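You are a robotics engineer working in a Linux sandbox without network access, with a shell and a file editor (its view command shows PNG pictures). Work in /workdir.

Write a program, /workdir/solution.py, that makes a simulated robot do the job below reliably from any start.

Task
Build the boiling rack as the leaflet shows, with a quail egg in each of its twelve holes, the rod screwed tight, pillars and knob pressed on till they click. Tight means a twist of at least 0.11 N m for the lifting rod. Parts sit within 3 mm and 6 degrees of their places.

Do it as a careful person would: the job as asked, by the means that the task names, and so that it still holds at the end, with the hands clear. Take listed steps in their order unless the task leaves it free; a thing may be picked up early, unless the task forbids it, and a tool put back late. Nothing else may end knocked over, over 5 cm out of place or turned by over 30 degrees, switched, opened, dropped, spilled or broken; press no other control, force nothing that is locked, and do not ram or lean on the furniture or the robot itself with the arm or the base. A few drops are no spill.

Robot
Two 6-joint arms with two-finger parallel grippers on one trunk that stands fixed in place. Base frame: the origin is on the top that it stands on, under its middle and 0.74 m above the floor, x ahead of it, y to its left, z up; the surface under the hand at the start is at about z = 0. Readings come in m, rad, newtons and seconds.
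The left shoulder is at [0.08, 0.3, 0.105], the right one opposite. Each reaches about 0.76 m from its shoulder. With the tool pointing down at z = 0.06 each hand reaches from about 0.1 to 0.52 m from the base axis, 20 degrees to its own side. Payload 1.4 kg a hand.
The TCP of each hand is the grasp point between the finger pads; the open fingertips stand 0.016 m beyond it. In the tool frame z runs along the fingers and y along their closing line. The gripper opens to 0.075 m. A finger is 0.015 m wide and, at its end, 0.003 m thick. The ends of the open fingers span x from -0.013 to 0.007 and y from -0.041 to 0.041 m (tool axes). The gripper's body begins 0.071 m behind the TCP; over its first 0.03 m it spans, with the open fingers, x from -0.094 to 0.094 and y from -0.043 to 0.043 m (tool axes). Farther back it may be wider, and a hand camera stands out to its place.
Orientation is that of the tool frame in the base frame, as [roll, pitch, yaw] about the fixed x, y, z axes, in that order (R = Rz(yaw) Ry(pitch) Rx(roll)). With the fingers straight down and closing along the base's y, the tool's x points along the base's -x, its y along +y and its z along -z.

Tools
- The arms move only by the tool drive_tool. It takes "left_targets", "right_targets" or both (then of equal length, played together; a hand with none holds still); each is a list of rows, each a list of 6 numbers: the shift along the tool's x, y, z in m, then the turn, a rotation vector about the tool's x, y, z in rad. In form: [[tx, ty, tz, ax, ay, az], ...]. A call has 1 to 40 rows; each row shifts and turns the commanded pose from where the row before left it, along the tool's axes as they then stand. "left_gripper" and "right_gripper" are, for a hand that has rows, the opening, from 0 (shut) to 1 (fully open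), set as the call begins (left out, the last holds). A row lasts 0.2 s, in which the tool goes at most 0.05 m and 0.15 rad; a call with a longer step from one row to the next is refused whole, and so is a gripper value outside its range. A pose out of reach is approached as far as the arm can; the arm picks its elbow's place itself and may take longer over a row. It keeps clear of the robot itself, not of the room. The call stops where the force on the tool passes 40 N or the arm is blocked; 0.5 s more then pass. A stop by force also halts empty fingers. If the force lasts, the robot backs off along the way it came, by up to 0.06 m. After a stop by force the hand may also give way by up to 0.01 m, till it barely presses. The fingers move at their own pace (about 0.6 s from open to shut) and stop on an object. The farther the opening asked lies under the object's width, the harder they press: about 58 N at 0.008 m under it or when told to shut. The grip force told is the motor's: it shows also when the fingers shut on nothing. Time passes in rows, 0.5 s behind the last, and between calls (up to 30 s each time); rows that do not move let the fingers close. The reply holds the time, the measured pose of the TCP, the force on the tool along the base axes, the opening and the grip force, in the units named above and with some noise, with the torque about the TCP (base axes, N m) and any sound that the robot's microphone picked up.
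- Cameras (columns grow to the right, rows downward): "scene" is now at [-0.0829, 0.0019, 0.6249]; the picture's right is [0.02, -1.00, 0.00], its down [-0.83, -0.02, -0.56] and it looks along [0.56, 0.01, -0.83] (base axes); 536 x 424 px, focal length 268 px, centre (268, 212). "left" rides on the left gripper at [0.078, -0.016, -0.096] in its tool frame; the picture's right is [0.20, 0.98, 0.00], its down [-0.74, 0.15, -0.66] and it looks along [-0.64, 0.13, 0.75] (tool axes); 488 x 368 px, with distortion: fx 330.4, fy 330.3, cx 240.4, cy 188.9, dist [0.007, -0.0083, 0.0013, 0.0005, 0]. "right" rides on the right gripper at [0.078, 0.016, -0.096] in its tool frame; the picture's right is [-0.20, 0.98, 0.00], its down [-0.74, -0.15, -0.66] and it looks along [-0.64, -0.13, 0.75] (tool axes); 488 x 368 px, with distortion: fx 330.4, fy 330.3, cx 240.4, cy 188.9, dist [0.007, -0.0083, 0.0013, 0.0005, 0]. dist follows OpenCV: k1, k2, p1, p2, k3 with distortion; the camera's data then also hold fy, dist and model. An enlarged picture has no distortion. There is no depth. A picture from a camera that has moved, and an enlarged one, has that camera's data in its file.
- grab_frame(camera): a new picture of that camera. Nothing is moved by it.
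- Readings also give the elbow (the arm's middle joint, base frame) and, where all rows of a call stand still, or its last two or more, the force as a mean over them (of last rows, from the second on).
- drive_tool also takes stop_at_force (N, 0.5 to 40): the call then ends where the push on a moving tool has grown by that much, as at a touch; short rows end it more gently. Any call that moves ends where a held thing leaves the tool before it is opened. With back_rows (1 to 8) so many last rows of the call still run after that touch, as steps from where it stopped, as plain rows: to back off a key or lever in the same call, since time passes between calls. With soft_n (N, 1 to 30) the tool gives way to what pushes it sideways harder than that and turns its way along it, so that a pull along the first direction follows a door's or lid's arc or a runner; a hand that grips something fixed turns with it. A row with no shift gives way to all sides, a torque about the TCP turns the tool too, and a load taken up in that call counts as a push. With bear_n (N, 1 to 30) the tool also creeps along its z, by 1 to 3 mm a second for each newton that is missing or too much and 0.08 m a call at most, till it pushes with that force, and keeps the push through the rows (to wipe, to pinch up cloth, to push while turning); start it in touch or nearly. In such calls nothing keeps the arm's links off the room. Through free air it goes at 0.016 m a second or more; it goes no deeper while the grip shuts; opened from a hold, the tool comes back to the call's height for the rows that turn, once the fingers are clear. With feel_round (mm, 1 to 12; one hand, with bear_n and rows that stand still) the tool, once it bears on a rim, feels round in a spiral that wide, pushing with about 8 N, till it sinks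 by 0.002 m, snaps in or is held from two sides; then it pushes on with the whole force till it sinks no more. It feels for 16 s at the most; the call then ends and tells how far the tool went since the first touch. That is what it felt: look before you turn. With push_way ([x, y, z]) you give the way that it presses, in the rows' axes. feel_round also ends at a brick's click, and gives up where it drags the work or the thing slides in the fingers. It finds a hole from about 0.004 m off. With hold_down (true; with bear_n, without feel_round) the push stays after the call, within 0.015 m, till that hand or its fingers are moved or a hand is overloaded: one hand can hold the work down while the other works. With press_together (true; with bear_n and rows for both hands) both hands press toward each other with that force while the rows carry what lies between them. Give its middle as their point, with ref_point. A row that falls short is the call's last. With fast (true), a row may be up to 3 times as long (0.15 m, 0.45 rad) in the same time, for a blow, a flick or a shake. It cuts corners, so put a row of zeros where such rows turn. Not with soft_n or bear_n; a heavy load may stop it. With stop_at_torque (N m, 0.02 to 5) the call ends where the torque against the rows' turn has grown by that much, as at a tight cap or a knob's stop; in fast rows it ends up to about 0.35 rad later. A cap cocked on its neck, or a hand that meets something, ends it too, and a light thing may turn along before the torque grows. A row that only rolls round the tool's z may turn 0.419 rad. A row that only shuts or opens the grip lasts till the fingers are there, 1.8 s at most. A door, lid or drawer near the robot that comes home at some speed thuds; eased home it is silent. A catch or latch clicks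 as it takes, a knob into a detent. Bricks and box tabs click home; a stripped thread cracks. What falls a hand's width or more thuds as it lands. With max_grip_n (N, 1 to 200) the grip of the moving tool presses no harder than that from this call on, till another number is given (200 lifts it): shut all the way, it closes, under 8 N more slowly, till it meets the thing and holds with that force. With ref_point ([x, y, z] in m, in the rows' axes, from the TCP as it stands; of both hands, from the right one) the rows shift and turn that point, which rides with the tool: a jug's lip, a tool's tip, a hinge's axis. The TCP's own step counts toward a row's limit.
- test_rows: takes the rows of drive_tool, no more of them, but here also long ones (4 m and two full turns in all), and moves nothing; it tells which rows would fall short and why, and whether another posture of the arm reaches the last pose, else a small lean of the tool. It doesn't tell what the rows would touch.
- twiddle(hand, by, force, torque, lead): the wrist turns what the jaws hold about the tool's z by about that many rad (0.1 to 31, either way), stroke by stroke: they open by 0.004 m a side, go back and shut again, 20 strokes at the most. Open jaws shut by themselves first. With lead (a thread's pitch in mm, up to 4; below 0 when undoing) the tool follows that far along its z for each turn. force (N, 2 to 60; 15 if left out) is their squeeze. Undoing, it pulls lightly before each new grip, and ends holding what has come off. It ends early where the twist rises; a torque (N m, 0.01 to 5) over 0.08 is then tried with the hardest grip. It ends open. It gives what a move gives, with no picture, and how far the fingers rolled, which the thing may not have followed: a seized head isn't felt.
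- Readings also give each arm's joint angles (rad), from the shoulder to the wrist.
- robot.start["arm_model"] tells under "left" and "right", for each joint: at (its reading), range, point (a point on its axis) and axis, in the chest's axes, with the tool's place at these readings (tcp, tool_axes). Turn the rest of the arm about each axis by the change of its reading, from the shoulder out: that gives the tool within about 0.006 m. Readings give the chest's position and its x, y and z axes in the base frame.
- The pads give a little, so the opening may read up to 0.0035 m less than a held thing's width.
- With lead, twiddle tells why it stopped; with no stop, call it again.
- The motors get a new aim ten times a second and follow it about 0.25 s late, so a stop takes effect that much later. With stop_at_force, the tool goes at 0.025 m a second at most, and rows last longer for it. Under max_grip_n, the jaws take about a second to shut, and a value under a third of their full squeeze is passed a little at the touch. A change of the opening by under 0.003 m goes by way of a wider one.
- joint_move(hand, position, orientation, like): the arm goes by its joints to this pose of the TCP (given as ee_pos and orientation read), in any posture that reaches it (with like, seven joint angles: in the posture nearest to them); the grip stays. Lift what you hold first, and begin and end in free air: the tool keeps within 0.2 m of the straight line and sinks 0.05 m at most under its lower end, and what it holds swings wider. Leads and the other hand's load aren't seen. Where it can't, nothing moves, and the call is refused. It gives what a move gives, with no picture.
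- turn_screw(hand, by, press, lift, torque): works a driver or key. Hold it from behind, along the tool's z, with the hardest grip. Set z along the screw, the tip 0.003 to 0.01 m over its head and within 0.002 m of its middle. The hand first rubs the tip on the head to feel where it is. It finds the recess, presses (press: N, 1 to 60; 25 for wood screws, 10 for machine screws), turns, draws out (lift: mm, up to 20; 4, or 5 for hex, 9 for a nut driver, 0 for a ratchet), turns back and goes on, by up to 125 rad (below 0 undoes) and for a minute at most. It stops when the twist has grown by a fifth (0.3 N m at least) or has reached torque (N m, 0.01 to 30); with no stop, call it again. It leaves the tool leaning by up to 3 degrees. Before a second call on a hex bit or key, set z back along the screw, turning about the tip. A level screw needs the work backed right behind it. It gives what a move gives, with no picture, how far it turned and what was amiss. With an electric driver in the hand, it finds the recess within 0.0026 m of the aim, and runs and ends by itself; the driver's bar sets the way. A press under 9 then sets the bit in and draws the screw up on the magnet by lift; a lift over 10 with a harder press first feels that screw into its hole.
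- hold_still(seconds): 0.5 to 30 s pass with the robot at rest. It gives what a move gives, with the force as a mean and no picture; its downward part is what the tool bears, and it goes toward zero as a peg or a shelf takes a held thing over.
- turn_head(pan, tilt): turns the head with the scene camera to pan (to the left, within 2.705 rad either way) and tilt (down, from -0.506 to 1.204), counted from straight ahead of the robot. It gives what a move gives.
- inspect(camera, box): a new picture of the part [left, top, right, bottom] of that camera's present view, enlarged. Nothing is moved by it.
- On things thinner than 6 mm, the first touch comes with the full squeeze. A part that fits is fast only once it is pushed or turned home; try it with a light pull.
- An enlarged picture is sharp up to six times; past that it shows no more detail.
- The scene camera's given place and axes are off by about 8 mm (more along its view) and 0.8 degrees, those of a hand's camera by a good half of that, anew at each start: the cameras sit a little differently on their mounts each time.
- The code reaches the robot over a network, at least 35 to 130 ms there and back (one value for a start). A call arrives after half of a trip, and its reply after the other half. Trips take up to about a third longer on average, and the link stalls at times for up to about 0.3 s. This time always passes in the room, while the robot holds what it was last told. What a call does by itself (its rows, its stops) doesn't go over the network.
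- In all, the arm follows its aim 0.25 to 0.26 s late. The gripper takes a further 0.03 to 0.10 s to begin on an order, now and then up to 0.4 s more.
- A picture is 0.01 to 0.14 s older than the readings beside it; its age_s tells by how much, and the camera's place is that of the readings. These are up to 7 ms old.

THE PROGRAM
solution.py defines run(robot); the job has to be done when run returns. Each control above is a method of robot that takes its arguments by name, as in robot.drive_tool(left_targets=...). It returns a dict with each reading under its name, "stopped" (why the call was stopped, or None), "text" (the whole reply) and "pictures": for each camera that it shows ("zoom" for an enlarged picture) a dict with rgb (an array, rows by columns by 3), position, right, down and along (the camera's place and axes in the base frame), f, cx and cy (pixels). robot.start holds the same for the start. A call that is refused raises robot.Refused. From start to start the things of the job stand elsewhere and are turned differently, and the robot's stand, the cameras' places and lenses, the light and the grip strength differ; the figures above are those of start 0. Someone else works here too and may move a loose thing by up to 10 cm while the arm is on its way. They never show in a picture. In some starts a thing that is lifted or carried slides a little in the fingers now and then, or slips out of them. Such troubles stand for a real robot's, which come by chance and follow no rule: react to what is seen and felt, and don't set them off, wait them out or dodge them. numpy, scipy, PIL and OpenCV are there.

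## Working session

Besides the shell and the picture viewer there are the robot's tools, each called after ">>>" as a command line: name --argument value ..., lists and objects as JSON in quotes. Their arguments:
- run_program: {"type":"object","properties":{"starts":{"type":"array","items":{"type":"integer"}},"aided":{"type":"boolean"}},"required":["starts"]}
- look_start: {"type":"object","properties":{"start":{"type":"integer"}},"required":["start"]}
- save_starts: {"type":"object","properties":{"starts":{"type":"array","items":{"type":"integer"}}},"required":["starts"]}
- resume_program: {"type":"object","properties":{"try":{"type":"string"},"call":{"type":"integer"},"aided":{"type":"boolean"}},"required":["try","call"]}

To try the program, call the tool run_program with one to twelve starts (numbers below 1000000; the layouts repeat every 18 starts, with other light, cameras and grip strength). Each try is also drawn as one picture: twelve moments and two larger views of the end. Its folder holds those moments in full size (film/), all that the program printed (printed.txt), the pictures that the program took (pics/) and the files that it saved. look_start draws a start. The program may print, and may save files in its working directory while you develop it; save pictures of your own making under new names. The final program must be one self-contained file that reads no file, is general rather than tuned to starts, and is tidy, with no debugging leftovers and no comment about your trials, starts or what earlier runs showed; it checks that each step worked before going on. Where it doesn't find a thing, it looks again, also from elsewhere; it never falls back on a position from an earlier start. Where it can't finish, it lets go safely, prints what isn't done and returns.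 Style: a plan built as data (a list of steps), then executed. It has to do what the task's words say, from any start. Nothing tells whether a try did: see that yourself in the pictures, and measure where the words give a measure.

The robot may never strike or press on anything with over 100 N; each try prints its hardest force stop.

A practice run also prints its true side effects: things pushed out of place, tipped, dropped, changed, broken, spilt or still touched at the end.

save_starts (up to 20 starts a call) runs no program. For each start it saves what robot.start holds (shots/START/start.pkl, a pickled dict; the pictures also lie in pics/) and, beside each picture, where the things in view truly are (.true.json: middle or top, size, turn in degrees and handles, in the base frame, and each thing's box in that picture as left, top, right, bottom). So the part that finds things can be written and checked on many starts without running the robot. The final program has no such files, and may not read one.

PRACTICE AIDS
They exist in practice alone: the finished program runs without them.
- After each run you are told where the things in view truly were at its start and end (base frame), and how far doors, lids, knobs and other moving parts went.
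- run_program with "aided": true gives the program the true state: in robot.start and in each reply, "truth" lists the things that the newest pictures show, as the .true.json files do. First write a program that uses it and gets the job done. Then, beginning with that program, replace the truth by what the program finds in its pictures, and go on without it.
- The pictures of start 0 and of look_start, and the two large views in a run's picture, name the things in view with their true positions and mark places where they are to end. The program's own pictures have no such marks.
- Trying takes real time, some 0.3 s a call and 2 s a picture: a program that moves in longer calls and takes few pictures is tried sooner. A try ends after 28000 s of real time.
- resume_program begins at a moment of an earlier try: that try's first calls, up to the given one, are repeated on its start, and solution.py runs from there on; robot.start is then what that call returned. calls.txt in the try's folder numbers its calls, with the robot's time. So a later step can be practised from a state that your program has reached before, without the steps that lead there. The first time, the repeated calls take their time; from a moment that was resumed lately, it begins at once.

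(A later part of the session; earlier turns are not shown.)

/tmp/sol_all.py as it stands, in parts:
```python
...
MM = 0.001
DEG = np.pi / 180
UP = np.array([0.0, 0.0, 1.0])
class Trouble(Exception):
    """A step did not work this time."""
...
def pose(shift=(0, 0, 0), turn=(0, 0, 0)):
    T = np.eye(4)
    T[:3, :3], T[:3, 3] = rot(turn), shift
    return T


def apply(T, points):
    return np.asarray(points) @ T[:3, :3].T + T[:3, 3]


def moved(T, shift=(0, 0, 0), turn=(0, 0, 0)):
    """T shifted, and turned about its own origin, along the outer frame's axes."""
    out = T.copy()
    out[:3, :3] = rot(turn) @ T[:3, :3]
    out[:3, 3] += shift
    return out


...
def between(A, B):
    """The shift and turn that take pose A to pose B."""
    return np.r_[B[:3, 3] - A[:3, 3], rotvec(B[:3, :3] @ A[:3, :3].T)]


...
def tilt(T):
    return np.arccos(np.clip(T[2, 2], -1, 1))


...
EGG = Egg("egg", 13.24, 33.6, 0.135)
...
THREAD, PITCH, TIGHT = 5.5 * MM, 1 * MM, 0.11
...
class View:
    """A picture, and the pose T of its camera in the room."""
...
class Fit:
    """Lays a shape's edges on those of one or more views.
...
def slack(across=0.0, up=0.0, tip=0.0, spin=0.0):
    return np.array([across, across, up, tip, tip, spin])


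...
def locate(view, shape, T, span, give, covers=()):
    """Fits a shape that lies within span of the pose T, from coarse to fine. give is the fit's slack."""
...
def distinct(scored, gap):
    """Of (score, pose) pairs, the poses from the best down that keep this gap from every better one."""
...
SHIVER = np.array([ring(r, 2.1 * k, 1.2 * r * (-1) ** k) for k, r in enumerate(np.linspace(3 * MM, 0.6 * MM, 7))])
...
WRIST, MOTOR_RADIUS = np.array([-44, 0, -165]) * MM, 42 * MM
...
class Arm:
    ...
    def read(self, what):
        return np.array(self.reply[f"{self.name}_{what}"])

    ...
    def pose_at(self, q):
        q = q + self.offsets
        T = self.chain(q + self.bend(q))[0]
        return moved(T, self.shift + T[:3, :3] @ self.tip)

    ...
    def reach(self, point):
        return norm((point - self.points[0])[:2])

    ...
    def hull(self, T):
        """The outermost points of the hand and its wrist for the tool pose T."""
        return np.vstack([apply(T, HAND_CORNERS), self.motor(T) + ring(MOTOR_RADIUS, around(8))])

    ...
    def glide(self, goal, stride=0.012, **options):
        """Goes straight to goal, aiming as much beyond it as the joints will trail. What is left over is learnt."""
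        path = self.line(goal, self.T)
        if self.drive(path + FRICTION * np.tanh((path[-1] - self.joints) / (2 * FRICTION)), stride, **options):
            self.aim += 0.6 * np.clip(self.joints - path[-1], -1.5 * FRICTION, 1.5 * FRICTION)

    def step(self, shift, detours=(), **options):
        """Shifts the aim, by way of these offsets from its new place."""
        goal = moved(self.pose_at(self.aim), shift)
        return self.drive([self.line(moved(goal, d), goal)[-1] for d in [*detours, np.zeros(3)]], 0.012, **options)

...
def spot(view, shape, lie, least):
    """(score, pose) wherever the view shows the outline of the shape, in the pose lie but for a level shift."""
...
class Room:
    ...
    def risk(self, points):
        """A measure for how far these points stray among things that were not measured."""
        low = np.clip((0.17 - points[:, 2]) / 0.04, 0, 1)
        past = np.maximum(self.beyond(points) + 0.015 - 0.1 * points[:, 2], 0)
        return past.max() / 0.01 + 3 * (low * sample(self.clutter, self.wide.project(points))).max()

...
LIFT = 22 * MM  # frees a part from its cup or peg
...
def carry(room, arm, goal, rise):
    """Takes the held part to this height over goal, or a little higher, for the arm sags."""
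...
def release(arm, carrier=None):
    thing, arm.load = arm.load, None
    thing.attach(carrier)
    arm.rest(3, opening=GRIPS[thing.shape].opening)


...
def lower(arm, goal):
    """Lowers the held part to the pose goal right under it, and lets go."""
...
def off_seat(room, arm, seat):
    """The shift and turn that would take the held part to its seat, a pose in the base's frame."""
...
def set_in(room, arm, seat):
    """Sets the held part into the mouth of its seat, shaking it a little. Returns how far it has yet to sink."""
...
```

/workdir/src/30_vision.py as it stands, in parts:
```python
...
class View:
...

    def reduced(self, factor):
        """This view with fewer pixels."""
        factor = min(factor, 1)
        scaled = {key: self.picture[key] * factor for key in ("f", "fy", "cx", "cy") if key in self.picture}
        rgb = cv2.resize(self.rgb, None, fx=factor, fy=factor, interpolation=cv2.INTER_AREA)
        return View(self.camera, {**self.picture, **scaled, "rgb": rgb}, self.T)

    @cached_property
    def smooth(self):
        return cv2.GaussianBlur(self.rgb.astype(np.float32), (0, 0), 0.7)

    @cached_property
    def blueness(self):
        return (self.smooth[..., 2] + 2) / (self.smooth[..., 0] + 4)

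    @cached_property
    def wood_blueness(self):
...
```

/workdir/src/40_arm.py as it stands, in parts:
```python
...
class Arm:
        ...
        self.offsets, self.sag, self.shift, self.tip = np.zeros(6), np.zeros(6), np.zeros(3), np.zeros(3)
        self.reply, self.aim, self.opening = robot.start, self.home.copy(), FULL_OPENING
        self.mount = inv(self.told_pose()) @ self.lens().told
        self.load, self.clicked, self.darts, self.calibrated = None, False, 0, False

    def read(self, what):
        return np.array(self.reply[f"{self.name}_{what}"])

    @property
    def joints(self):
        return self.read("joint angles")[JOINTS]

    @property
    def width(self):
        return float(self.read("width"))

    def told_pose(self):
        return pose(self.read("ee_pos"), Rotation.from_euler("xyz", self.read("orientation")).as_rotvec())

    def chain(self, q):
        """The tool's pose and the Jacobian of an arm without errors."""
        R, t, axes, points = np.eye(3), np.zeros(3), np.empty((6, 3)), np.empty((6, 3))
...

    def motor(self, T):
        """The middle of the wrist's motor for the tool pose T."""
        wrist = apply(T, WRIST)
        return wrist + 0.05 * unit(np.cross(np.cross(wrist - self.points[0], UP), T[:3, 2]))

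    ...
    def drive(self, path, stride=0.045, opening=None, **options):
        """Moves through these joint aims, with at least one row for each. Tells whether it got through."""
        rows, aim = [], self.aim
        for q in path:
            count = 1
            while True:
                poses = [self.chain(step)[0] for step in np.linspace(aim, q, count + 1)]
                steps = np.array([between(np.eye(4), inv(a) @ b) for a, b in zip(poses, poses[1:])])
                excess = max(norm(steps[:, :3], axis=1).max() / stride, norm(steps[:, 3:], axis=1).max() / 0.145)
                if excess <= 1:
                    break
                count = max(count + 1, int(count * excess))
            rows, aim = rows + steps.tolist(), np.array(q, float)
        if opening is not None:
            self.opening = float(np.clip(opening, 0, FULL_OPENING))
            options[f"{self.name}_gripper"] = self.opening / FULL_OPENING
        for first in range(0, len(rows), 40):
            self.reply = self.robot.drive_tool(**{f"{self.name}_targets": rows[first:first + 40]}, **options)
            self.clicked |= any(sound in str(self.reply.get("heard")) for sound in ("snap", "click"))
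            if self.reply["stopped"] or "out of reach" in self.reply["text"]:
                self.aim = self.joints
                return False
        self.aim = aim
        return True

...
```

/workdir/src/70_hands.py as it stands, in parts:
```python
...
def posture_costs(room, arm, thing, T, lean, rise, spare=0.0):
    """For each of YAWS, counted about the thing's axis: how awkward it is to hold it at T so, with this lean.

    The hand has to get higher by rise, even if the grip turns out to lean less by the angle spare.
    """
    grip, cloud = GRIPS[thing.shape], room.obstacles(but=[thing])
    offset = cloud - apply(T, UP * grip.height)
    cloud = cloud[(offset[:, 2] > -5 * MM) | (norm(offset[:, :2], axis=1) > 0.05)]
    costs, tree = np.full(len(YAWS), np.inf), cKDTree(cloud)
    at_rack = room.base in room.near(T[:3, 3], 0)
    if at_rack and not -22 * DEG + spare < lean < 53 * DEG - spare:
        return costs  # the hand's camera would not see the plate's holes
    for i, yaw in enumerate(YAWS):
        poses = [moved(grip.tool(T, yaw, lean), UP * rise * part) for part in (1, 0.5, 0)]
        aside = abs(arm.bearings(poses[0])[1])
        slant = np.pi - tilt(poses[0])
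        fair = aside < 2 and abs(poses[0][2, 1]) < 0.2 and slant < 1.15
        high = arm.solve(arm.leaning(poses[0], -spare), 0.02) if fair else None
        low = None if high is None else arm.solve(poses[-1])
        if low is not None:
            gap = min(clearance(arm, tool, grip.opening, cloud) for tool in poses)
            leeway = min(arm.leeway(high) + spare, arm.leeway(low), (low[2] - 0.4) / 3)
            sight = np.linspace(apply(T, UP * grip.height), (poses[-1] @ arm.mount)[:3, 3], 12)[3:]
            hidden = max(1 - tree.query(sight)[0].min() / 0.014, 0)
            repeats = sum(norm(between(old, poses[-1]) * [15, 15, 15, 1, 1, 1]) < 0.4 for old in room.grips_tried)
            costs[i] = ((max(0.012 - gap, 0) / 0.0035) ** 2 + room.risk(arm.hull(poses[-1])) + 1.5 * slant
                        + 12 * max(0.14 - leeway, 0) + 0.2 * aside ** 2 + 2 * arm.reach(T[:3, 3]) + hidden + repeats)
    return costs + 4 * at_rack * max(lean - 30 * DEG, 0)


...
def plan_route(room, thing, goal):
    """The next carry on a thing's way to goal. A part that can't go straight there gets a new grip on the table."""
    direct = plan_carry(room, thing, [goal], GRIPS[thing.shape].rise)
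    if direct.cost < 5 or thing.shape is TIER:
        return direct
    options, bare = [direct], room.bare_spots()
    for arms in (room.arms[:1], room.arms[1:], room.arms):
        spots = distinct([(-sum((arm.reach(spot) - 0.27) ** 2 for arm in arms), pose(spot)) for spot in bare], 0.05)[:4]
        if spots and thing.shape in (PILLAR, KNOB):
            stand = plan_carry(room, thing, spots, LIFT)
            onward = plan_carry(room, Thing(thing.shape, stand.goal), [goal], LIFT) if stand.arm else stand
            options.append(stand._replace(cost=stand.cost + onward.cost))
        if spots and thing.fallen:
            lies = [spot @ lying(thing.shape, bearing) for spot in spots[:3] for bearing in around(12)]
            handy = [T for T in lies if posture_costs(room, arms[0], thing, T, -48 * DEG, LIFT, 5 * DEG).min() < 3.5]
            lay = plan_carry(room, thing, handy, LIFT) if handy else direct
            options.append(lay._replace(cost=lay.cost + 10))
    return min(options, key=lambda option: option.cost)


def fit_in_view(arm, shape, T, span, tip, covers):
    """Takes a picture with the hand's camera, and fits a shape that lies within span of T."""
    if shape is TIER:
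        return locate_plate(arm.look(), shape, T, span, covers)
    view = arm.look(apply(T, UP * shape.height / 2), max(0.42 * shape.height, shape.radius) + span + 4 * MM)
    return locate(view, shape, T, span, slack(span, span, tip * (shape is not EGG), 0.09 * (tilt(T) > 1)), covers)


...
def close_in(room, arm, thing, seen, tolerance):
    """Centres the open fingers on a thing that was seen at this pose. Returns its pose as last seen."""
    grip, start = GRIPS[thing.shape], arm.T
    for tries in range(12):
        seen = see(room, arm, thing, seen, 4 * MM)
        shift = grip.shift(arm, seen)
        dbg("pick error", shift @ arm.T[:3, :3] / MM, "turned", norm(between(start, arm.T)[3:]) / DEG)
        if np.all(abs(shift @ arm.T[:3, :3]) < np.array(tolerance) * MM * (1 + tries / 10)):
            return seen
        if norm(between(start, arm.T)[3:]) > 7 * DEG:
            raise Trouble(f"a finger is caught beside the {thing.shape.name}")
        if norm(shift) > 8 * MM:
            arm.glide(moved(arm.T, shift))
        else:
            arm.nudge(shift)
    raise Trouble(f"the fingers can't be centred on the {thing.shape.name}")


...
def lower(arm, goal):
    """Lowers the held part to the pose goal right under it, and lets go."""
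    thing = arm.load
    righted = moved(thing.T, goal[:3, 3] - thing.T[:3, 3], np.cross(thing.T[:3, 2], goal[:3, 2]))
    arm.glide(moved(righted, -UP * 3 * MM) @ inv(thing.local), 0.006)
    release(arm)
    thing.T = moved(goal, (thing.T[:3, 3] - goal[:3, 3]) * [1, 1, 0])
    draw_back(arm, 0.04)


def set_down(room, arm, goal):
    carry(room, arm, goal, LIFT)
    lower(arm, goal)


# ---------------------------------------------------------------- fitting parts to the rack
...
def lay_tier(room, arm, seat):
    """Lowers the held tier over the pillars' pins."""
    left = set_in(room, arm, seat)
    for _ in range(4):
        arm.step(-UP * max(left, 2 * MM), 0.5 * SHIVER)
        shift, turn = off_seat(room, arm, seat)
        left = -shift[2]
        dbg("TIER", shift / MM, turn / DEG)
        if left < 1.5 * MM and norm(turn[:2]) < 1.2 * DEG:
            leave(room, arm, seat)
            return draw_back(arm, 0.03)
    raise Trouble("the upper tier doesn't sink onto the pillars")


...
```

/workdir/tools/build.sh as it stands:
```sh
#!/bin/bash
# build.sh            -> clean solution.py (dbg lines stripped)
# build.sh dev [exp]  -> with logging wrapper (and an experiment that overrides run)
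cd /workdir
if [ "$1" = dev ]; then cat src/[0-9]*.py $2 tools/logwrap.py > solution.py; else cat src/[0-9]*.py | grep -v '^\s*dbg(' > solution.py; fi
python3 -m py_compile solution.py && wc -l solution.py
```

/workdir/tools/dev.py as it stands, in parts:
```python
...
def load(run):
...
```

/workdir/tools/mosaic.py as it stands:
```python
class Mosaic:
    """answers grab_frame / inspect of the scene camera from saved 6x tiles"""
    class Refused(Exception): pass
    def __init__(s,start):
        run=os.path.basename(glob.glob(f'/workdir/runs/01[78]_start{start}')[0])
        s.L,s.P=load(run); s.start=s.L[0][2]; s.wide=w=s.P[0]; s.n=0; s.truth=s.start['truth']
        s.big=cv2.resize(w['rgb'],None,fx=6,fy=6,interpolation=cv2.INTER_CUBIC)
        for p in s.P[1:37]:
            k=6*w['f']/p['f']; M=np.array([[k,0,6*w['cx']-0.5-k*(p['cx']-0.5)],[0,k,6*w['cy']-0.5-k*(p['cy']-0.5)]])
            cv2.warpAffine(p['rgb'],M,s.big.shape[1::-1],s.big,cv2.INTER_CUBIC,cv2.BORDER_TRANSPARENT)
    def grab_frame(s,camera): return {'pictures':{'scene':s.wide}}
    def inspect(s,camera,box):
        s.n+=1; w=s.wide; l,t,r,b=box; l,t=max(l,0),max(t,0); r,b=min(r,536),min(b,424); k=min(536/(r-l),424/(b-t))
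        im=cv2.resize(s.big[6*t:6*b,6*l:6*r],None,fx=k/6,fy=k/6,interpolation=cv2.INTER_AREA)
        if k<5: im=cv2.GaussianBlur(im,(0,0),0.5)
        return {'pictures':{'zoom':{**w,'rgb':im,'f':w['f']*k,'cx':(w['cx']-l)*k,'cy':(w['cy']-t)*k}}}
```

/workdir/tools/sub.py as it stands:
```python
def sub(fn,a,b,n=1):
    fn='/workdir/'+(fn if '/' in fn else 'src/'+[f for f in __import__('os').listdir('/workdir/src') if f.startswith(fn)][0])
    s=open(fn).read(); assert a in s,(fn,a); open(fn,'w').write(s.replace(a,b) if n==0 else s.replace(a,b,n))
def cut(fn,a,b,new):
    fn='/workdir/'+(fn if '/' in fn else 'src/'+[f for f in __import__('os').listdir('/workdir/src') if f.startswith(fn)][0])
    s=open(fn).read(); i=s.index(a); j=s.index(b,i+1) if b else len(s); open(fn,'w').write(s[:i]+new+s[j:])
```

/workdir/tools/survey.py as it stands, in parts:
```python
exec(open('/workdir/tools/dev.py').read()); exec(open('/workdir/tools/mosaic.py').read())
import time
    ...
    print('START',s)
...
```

```bash
cd /workdir; cp -r src /tmp/src_025; cat > /tmp/ed.py <<'E'
exec(open('/workdir/tools/sub.py').read())
sub('30','''    @cached_property
    def smooth(self):''','''    def shadeless(self):
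        """This view with its colours heightened and its shadows damped."""
        rgb = self.rgb.astype(np.float32) + 10
        grey = rgb.mean(-1, keepdims=True)
        return View(self.camera, {**self.picture, "rgb": 110 * (rgb / grey) ** 2 * np.sqrt(grey / np.median(grey))}, self.T)

    @cached_property
    def smooth(self):''')
sub('70','''    return locate(view, shape, T, span, slack(span, span, tip * (shape is not EGG), 0.09 * (tilt(T) > 1)), covers)
''','''    give = slack(span, span, tip * (shape is not EGG), 0.09 * (tilt(T) > 1))
    fits = [locate(view, shape, T, span, give, covers)]
    if shape is EGG:  # its shadow is as round as the egg itself
        fits.append(Fit([view], shape, locate(view.shadeless(), shape, T, span, give, covers).T, give, covers, 0.5 * MM))
    return max(fits, key=lambda fit: fit.merit)
''')
sub('40','''    def motor(self, T):''','''    def cramp(self, q):
        """A measure for how near this posture folds the hand to the robot's own body."""
        return 40 * max(0.195 - self.reach(apply(self.pose_at(q), WRIST)), 0) + 8 * max(q[2] - 2.6, 0)

    def motor(self, T):''')
sub('70','''+ room.risk(arm.hull(poses[-1])) + 1.5 * slant
''','''+ room.risk(arm.hull(poses[-1])) + 1.5 * slant + arm.cramp(low)
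''')
sub('70','''        spots = distinct([(-sum((arm.reach(spot) - 0.27) ** 2 for arm in arms), pose(spot)) for spot in bare], 0.05)[:4]
''','''        ease = [0.2 * min(spot[0] - 0.225, 0) - sum((arm.reach(spot) - 0.27) ** 2 for arm in arms) for spot in bare]
        spots = distinct(zip(ease, map(pose, bare)), 0.05)[:4]
''')
sub('70','''    arm.glide(moved(righted, -UP * 3 * MM) @ inv(thing.local), 0.006)
    release(arm)
''','''    arm.glide(moved(righted, -UP * 3 * MM) @ inv(thing.local), 0.006)
    if arm.blocked and (thing.T - goal)[2, 3] > 3 * MM:
        raise Trouble(f"the {thing.shape.name} can't be set down")
    release(arm)
''')
sub('70','''    carry(room, arm, goal, LIFT)
    lower(arm, goal)
''','''    carry(room, arm, goal, LIFT)
    room.grips_tried.append(moved(arm.T, (goal - arm.load.T)[:3, 3]))
    lower(arm, goal)
''')
sub('40','''    def told_pose(self):''','''    @property
    def blocked(self):
        """Whether the last move fell short."""
        return bool(self.reply["stopped"]) or "out of reach" in self.reply["text"]

    def told_pose(self):''')
sub('40','''            if self.reply["stopped"] or "out of reach" in self.reply["text"]:
''','''            if self.blocked:
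''')
sub('70','''        if norm(between(start, arm.T)[3:]) > 7 * DEG:
            raise Trouble(f"a finger is caught beside the {thing.shape.name}")
''','''        if norm(between(start, arm.T)[3:]) > 7 * DEG or arm.blocked and tries > 1:
            raise Trouble(f"the hand is caught beside the {thing.shape.name}")
''')
sub('70','''    left = set_in(room, arm, seat)
    for _ in range(14):
        arm.step(-UP * np.clip(left - THREAD, 3 * MM, 10 * MM), 0.3 * SHIVER)
        left = -off_seat(room, arm, seat)[0][2]
''','''    before, left = np.inf, set_in(room, arm, seat)
    for _ in range(14):
        arm.step(-UP * np.clip(left - THREAD, 3 * MM, 10 * MM), (0.3 if before - left > 0.3 * MM else 0.8) * SHIVER)
        before, left = left, -off_seat(room, arm, seat)[0][2]
''')
E
python3 /tmp/ed.py; tools/build.sh dev; awk 'length>125' src/*.py | grep -v "dbg(" | cut -c1-60; cat tools/dry.py | head -50
```

```text
2011 solution.py
            metal = (norm(cells, axis=-1) < Plate.radius) & 
# crude offline run of the plan: perfect arms and perfect sight, on rooms found by tools/survey.py
exec(open('/workdir/tools/dev.py').read()); exec(open('/workdir/tools/mosaic.py').read())
import time,traceback
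np.set_printoptions(precision=2)
QUIET=('line up','pick error','gripped','set in','press','PRESSED','LEFT','EGG LEFT','TIER','rod left','MOUNTED','saved','STROKE left','fine','TIGHT')
VERB=os.environ.get('V')
def dbg(*a):
    if a[0] in QUIET or (a[0]=='plan' and not VERB): return
    print("  ",*[round(float(x),2) if isinstance(x,(float,np.floating)) else x for x in a])
def dbg_truth(*a): pass
_print=print
def print(*a,**k):
    if not str(a[:1]).startswith("('Not done: an egg"): _print(*a,**k)
def load_room(s):
    rb=Mosaic(s)
    class U(pickle.Unpickler):
        def persistent_load(self,k): return rb if k=='robot' else globals()[k]
    room=U(open(f'/tmp/room{s}.pkl','rb')).load(); room.explained=False; room.map_clutter(); return room
def drive(self,path,stride=0.045,opening=None,**o):
    r=self.reply=dict(self.reply)
    for q in path:
        if self.leeway(q)<0: print('   LIMIT',self.name,q)
    if len(path): self.aim=np.array(path[-1],float)
    q=np.zeros(7); q[JOINTS]=self.aim; r[self.name+'_joint angles']=q
    if opening is not None:
        self.opening=opening
        if opening==0: opening=GRIPS[min([t for t in ROOM.things if t.shape in GRIPS],key=lambda t:norm(apply(t.T,UP*GRIPS[t.shape].height)-apply(self.T,GRIPS[t.shape].pinch))).shape].width-2*MM
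        r[self.name+'_width']=opening
    self.clicked=bool(self.load and self.load.shape in (PILLAR,KNOB) and any(norm(apply(ROOM.base.T,p)-self.load.T[:3,3])<4*MM for p in [*PEG_PLACES,KNOB_SEAT])); return True
Arm.drive=drive
def see(room,arm,thing,T,span,tip=0): return T
def track_rack(room,arm,rough=False): return np.eye(4)
Room.see_plate=lambda self,p:p.T
_stroke=stroke; N=[0]
def stroke(room,arm,span,tw):
    start=arm.T; swing(arm,moved(start,-UP*(arm.slop+4*MM)),arm.load.middle,np.linspace(0,span,9)); swing(arm,moved(start,-UP*MM),arm.load.middle,[span]); N[0]+=1; return N[0]%4==0
_pick=pick
def pick(room,arm,thing,yaw,lean): _pick(room,arm,thing,yaw,lean)
_choose=choose
def choose(room,shape,seat):
    w=_choose(room,shape,seat); print(f'{shape.name[0]}{w.arm.name[0].upper()}{w.lean/DEG:.0f}:{w.cost:.1f}{"*" if norm(w.goal-room.base.T@seat)>1e-6 else ""}',end=' '); return w
if __name__=='__main__':
  for s in map(int,sys.argv[1:]):
    ROOM=room=load_room(s); t0=time.time(); print('START',s)
    for a in room.arms: a.calibrated=True; a.drive([PARKED])
    for words,action,args in PLAN[1:]:
        try: action(room,*args)
        except Trouble as e: print('\nTROUBLE',words,e); break
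        except Exception: traceback.print_exc(); break
    print('\ncpu',round(time.time()-t0))
```

```bash
cd /workdir; export OMP_NUM_THREADS=1; ls /tmp/room*.pkl | wc -l; (timeout 560 python3 tools/dry.py 18 19 20 21 22 23 24 25 26 > /tmp/dA.txt 2>&1 &) ; timeout 560 python3 tools/dry.py 27 28 29 30 31 32 33 34 35 > /tmp/dB.txt 2>&1; sleep 15; cat /tmp/dA.txt /tmp/dB.txt | tr '\n' ' ' | sed 's/START/\nS/g' | sed -E 's/ e[LR]-?[0-9]+:[0-2]\.[0-9]//g' | tr -s ' ' | cut -c1-330
```

```text
18
```

```bash
cd /workdir; wc /tmp/dA.txt /tmp/dB.txt; pgrep -af python | head; top -bn1 | head -12
```

```text
0 0 0 /tmp/dA.txt
0 0 0 /tmp/dB.txt
0 0 0 total
top - 04:19:23 up 14:51,  0 users,  load average: 1.45, 1.86, 1.83
Tasks: 80 total, 1 running, 79 sleep, 0 d-sleep, 0 stopped, 0 zombie
%Cpu(s):  0.0 us,  2.3 sy,  0.0 ni, 95.3 id,  0.0 wa,  0.0 hi,  0.0 si,  2.3 st 
MiB Mem :   3984.8 total,   3142.5 free,    391.4 used,    725.0 buff/cache     
MiB Swap:      0.0 total,      0.0 free,      0.0 used.   3593.4 avail Mem 

  PID USER      PR  NI    VIRT    RES    SHR S  %CPU  %MEM     TIME+ COMMAND
    1 root      10 -10   68288  15024  10120 S   0.0   0.4   5:08.71 process_a+
    2 root      20   0       0      0      0 S   0.0   0.0   0:00.01 kthreadd
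    3 root      20   0       0      0      0 S   0.0   0.0   0:00.00 pool_work+
    4 root       0 -20       0      0      0 I   0.0   0.0   0:00.00 kworker/R+
    5 root       0 -20       0      0      0 I   0.0   0.0   0:00.00 kworker/R+
```

```bash
cd /workdir; export OMP_NUM_THREADS=1; (nohup python3 -u tools/dry.py 18 19 20 21 22 23 24 25 26 > /tmp/dA.txt 2>&1 &) ; (nohup python3 -u tools/dry.py 34 35 27 28 29 30 31 32 33 > /tmp/dB.txt 2>&1 &); cat tools/build.sh; tail -95 solution.py | cut -c1-170
```

```text
#!/bin/bash
# build.sh            -> clean solution.py (dbg lines stripped)
# build.sh dev [exp]  -> with logging wrapper (and an experiment that overrides run)
cd /workdir
if [ "$1" = dev ]; then cat src/[0-9]*.py $2 tools/logwrap.py > solution.py; else cat src/[0-9]*.py | grep -v '^\s*dbg(' > solution.py; fi
python3 -m py_compile solution.py && wc -l solution.py
def run(robot):
    room, todo = Room(robot), list(PLAN)
    while todo and carry_out(room, *todo[0]):
        print(f"Done: {todo.pop(0)[0]}")
        dbg("saved", dbg_save(room))
    try:
        put_back(room)
        stand_clear(room)
    except (Trouble, robot.Refused) as trouble:
        print(f"The hands aren't clear: {trouble}")
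    for words, _, _ in todo:
        print(f"Not done: {words}")


# ---- development only
import pickle as _pickle, time as _time, traceback as _tb
np.set_printoptions(suppress=True, precision=2, linewidth=200)
class _Logged:
    def __init__(self, robot):
        self._robot, self.start, self.Refused, self.log = robot, robot.start, robot.Refused, []
        self.truth = robot.start.get("truth")
        self.log.append(("start", {}, robot.start))
    def __getattr__(self, name):
        def call(**k):
            r = getattr(self._robot, name)(**k)
            d = dict(r); d["pictures"] = {c: {a: b for a, b in p.items() if a != "rgb"} for c, p in r.get("pictures", {}).items()}
            self.log.append((name, k, d))
            self.truth = r.get("truth") or self.truth
            odd = [l for l in r["text"].split("\n") if not l.startswith(("t:", "left_", "right_", "chest", "head", "taken", "left joints allow", "right joints allow")) an
            if odd: print(f"   [{len(self.log)-1} {name}]", " | ".join(odd)[:400])
            return r
        return call
_run = run
def run(robot):
    global _R
    _R = r = _Logged(robot); t = _time.time(); c = _time.process_time()
    try:
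        _run(r)
    except Exception:
        print(_tb.format_exc())
    _pickle.dump(r.log, open("log.pkl", "wb"))
    print("real", round(_time.time() - t), "cpu", round(_time.process_time() - c), "calls", len(r.log) - 1)
    print(" " * 3000)
def dbg(*a):
    print(f"  {len(_R.log)-1}:", *[round(float(x), 3) if isinstance(x, (float, np.floating)) else x for x in a])
import io as _io, base64 as _b64, zlib as _zlib
_SHAPES = {k: v for k, v in list(globals().items()) if isinstance(v, (Turned, Plate))}
_CLASSES = {k: v for k, v in list(globals().items()) if isinstance(v, type) and v.__module__ == Room.__module__}
class _P(_pickle.Pickler):
    def persistent_id(self, o):
        if isinstance(o, _Logged): return "robot"
        if isinstance(o, (Turned, Plate)): return next(k for k, v in _SHAPES.items() if v is o)
        if isinstance(o, type) and _CLASSES.get(o.__name__) is o: return o.__name__
def dbg_save(room, extra=None):
    for k in ("smooth", "blueness", "greyness", "edge_maps", "wood"): room.wide.__dict__.pop(k, None)
    for t in room.things: t.last_seen = None
    f = _io.BytesIO(); _P(f).dump((room, extra))
    open(f"state_{len(_R.log) - 1}.bin", "wb").write(_zlib.compress(f.getvalue()))
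def dbg_load(robot):
    class U(_pickle.Unpickler):
        def persistent_load(s, k): return robot if k == "robot" else globals()[k]
    room, extra = U(_io.BytesIO(_zlib.decompress(_b64.b64decode(_STATE)))).load()
    now = robot.start
    robot.start = _pickle.loads(_zlib.decompress(_b64.b64decode(_START)))
    robot.log[0] = ("start", {}, robot.start)
    for arm in room.arms:
        arm.__dict__ = {**Arm(robot, arm.name).__dict__, **arm.__dict__}
    room.__dict__ = {**Room(robot).__dict__, **room.__dict__}
    return room, extra
def dbg_truth(room, point, name=""):
    ts = [t for t in _R.truth or [] if name in t["name"]]
    if ts:
        t = min(ts, key=lambda t: norm(np.array(t["centre"]) - point))
        extra = ""
        if "fresh" in t["name"]:
            a = abs(t["tilt"] - 90) * DEG; b = np.arange(0, 40) * DEG; lean = np.hypot(a, b)
            extra = "LEAN %.0f" % (lean[np.argmin(abs(34 * np.cos(lean) + 27 * (np.sin(a) + np.sin(b)) - np.diff(t["foot_top_z"])[0] / MM))] / DEG)
        dbg("TRUTH", t["name"], t["centre"], "yaw", t["yaw"], "tilt", t.get("tilt"), t.get("foot_top_z"), extra)
def dbg_force(arm, tag):
    dbg(tag, "F", arm.read("ft_force"), "M", arm.read("torque"), "pos", arm.T[:3, 3] / MM, "lag", between(arm.T, arm.pose_at(arm.aim)) * [1e3, 1e3, 1e3, 57.3, 57.3, 57.3]
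def _name(shape): return next(k for k, v in _SHAPES.items() if v is shape)
_tc, _ac, _locate, _sight = Thing.cover, Arm.cover, locate, sight_plate
def _thing_cover(self, *a):
    f = _tc(self, *a); f.desc = (_name(self.shape), self.T); return f
def _arm_cover(self, *a):
    f = _ac(self, *a); f.desc = (self.side, self.T, self.width); return f
Thing.cover, Arm.cover = _thing_cover, _arm_cover
def locate(view, shape, T, span, give, covers=(), **k):
    fit = _locate(view, shape, T, span, give, covers, **k)
    _R.log[-1][2]["case"] = dict(viewT=view.T, shape=_name(shape), T=T, span=span, give=give, covers=[c.desc for c in covers], fitT=fit.T)
    if fit.outlines: _R.log[-1][2]["fit"] = fit.pixels(fit.T).astype(np.float32), fit.matched
    return fit
def sight_plate(room, arm, plate, view, rough=False):
    _R.log[-1][2]["plate"] = dict(viewT=view.T, shape=_name(plate.shape), T=plate.T, rough=rough, covers=[c.desc for c in room.covers(plate.middle, but=[plate])])
    return _sight(room, arm, plate, view, rough)
```

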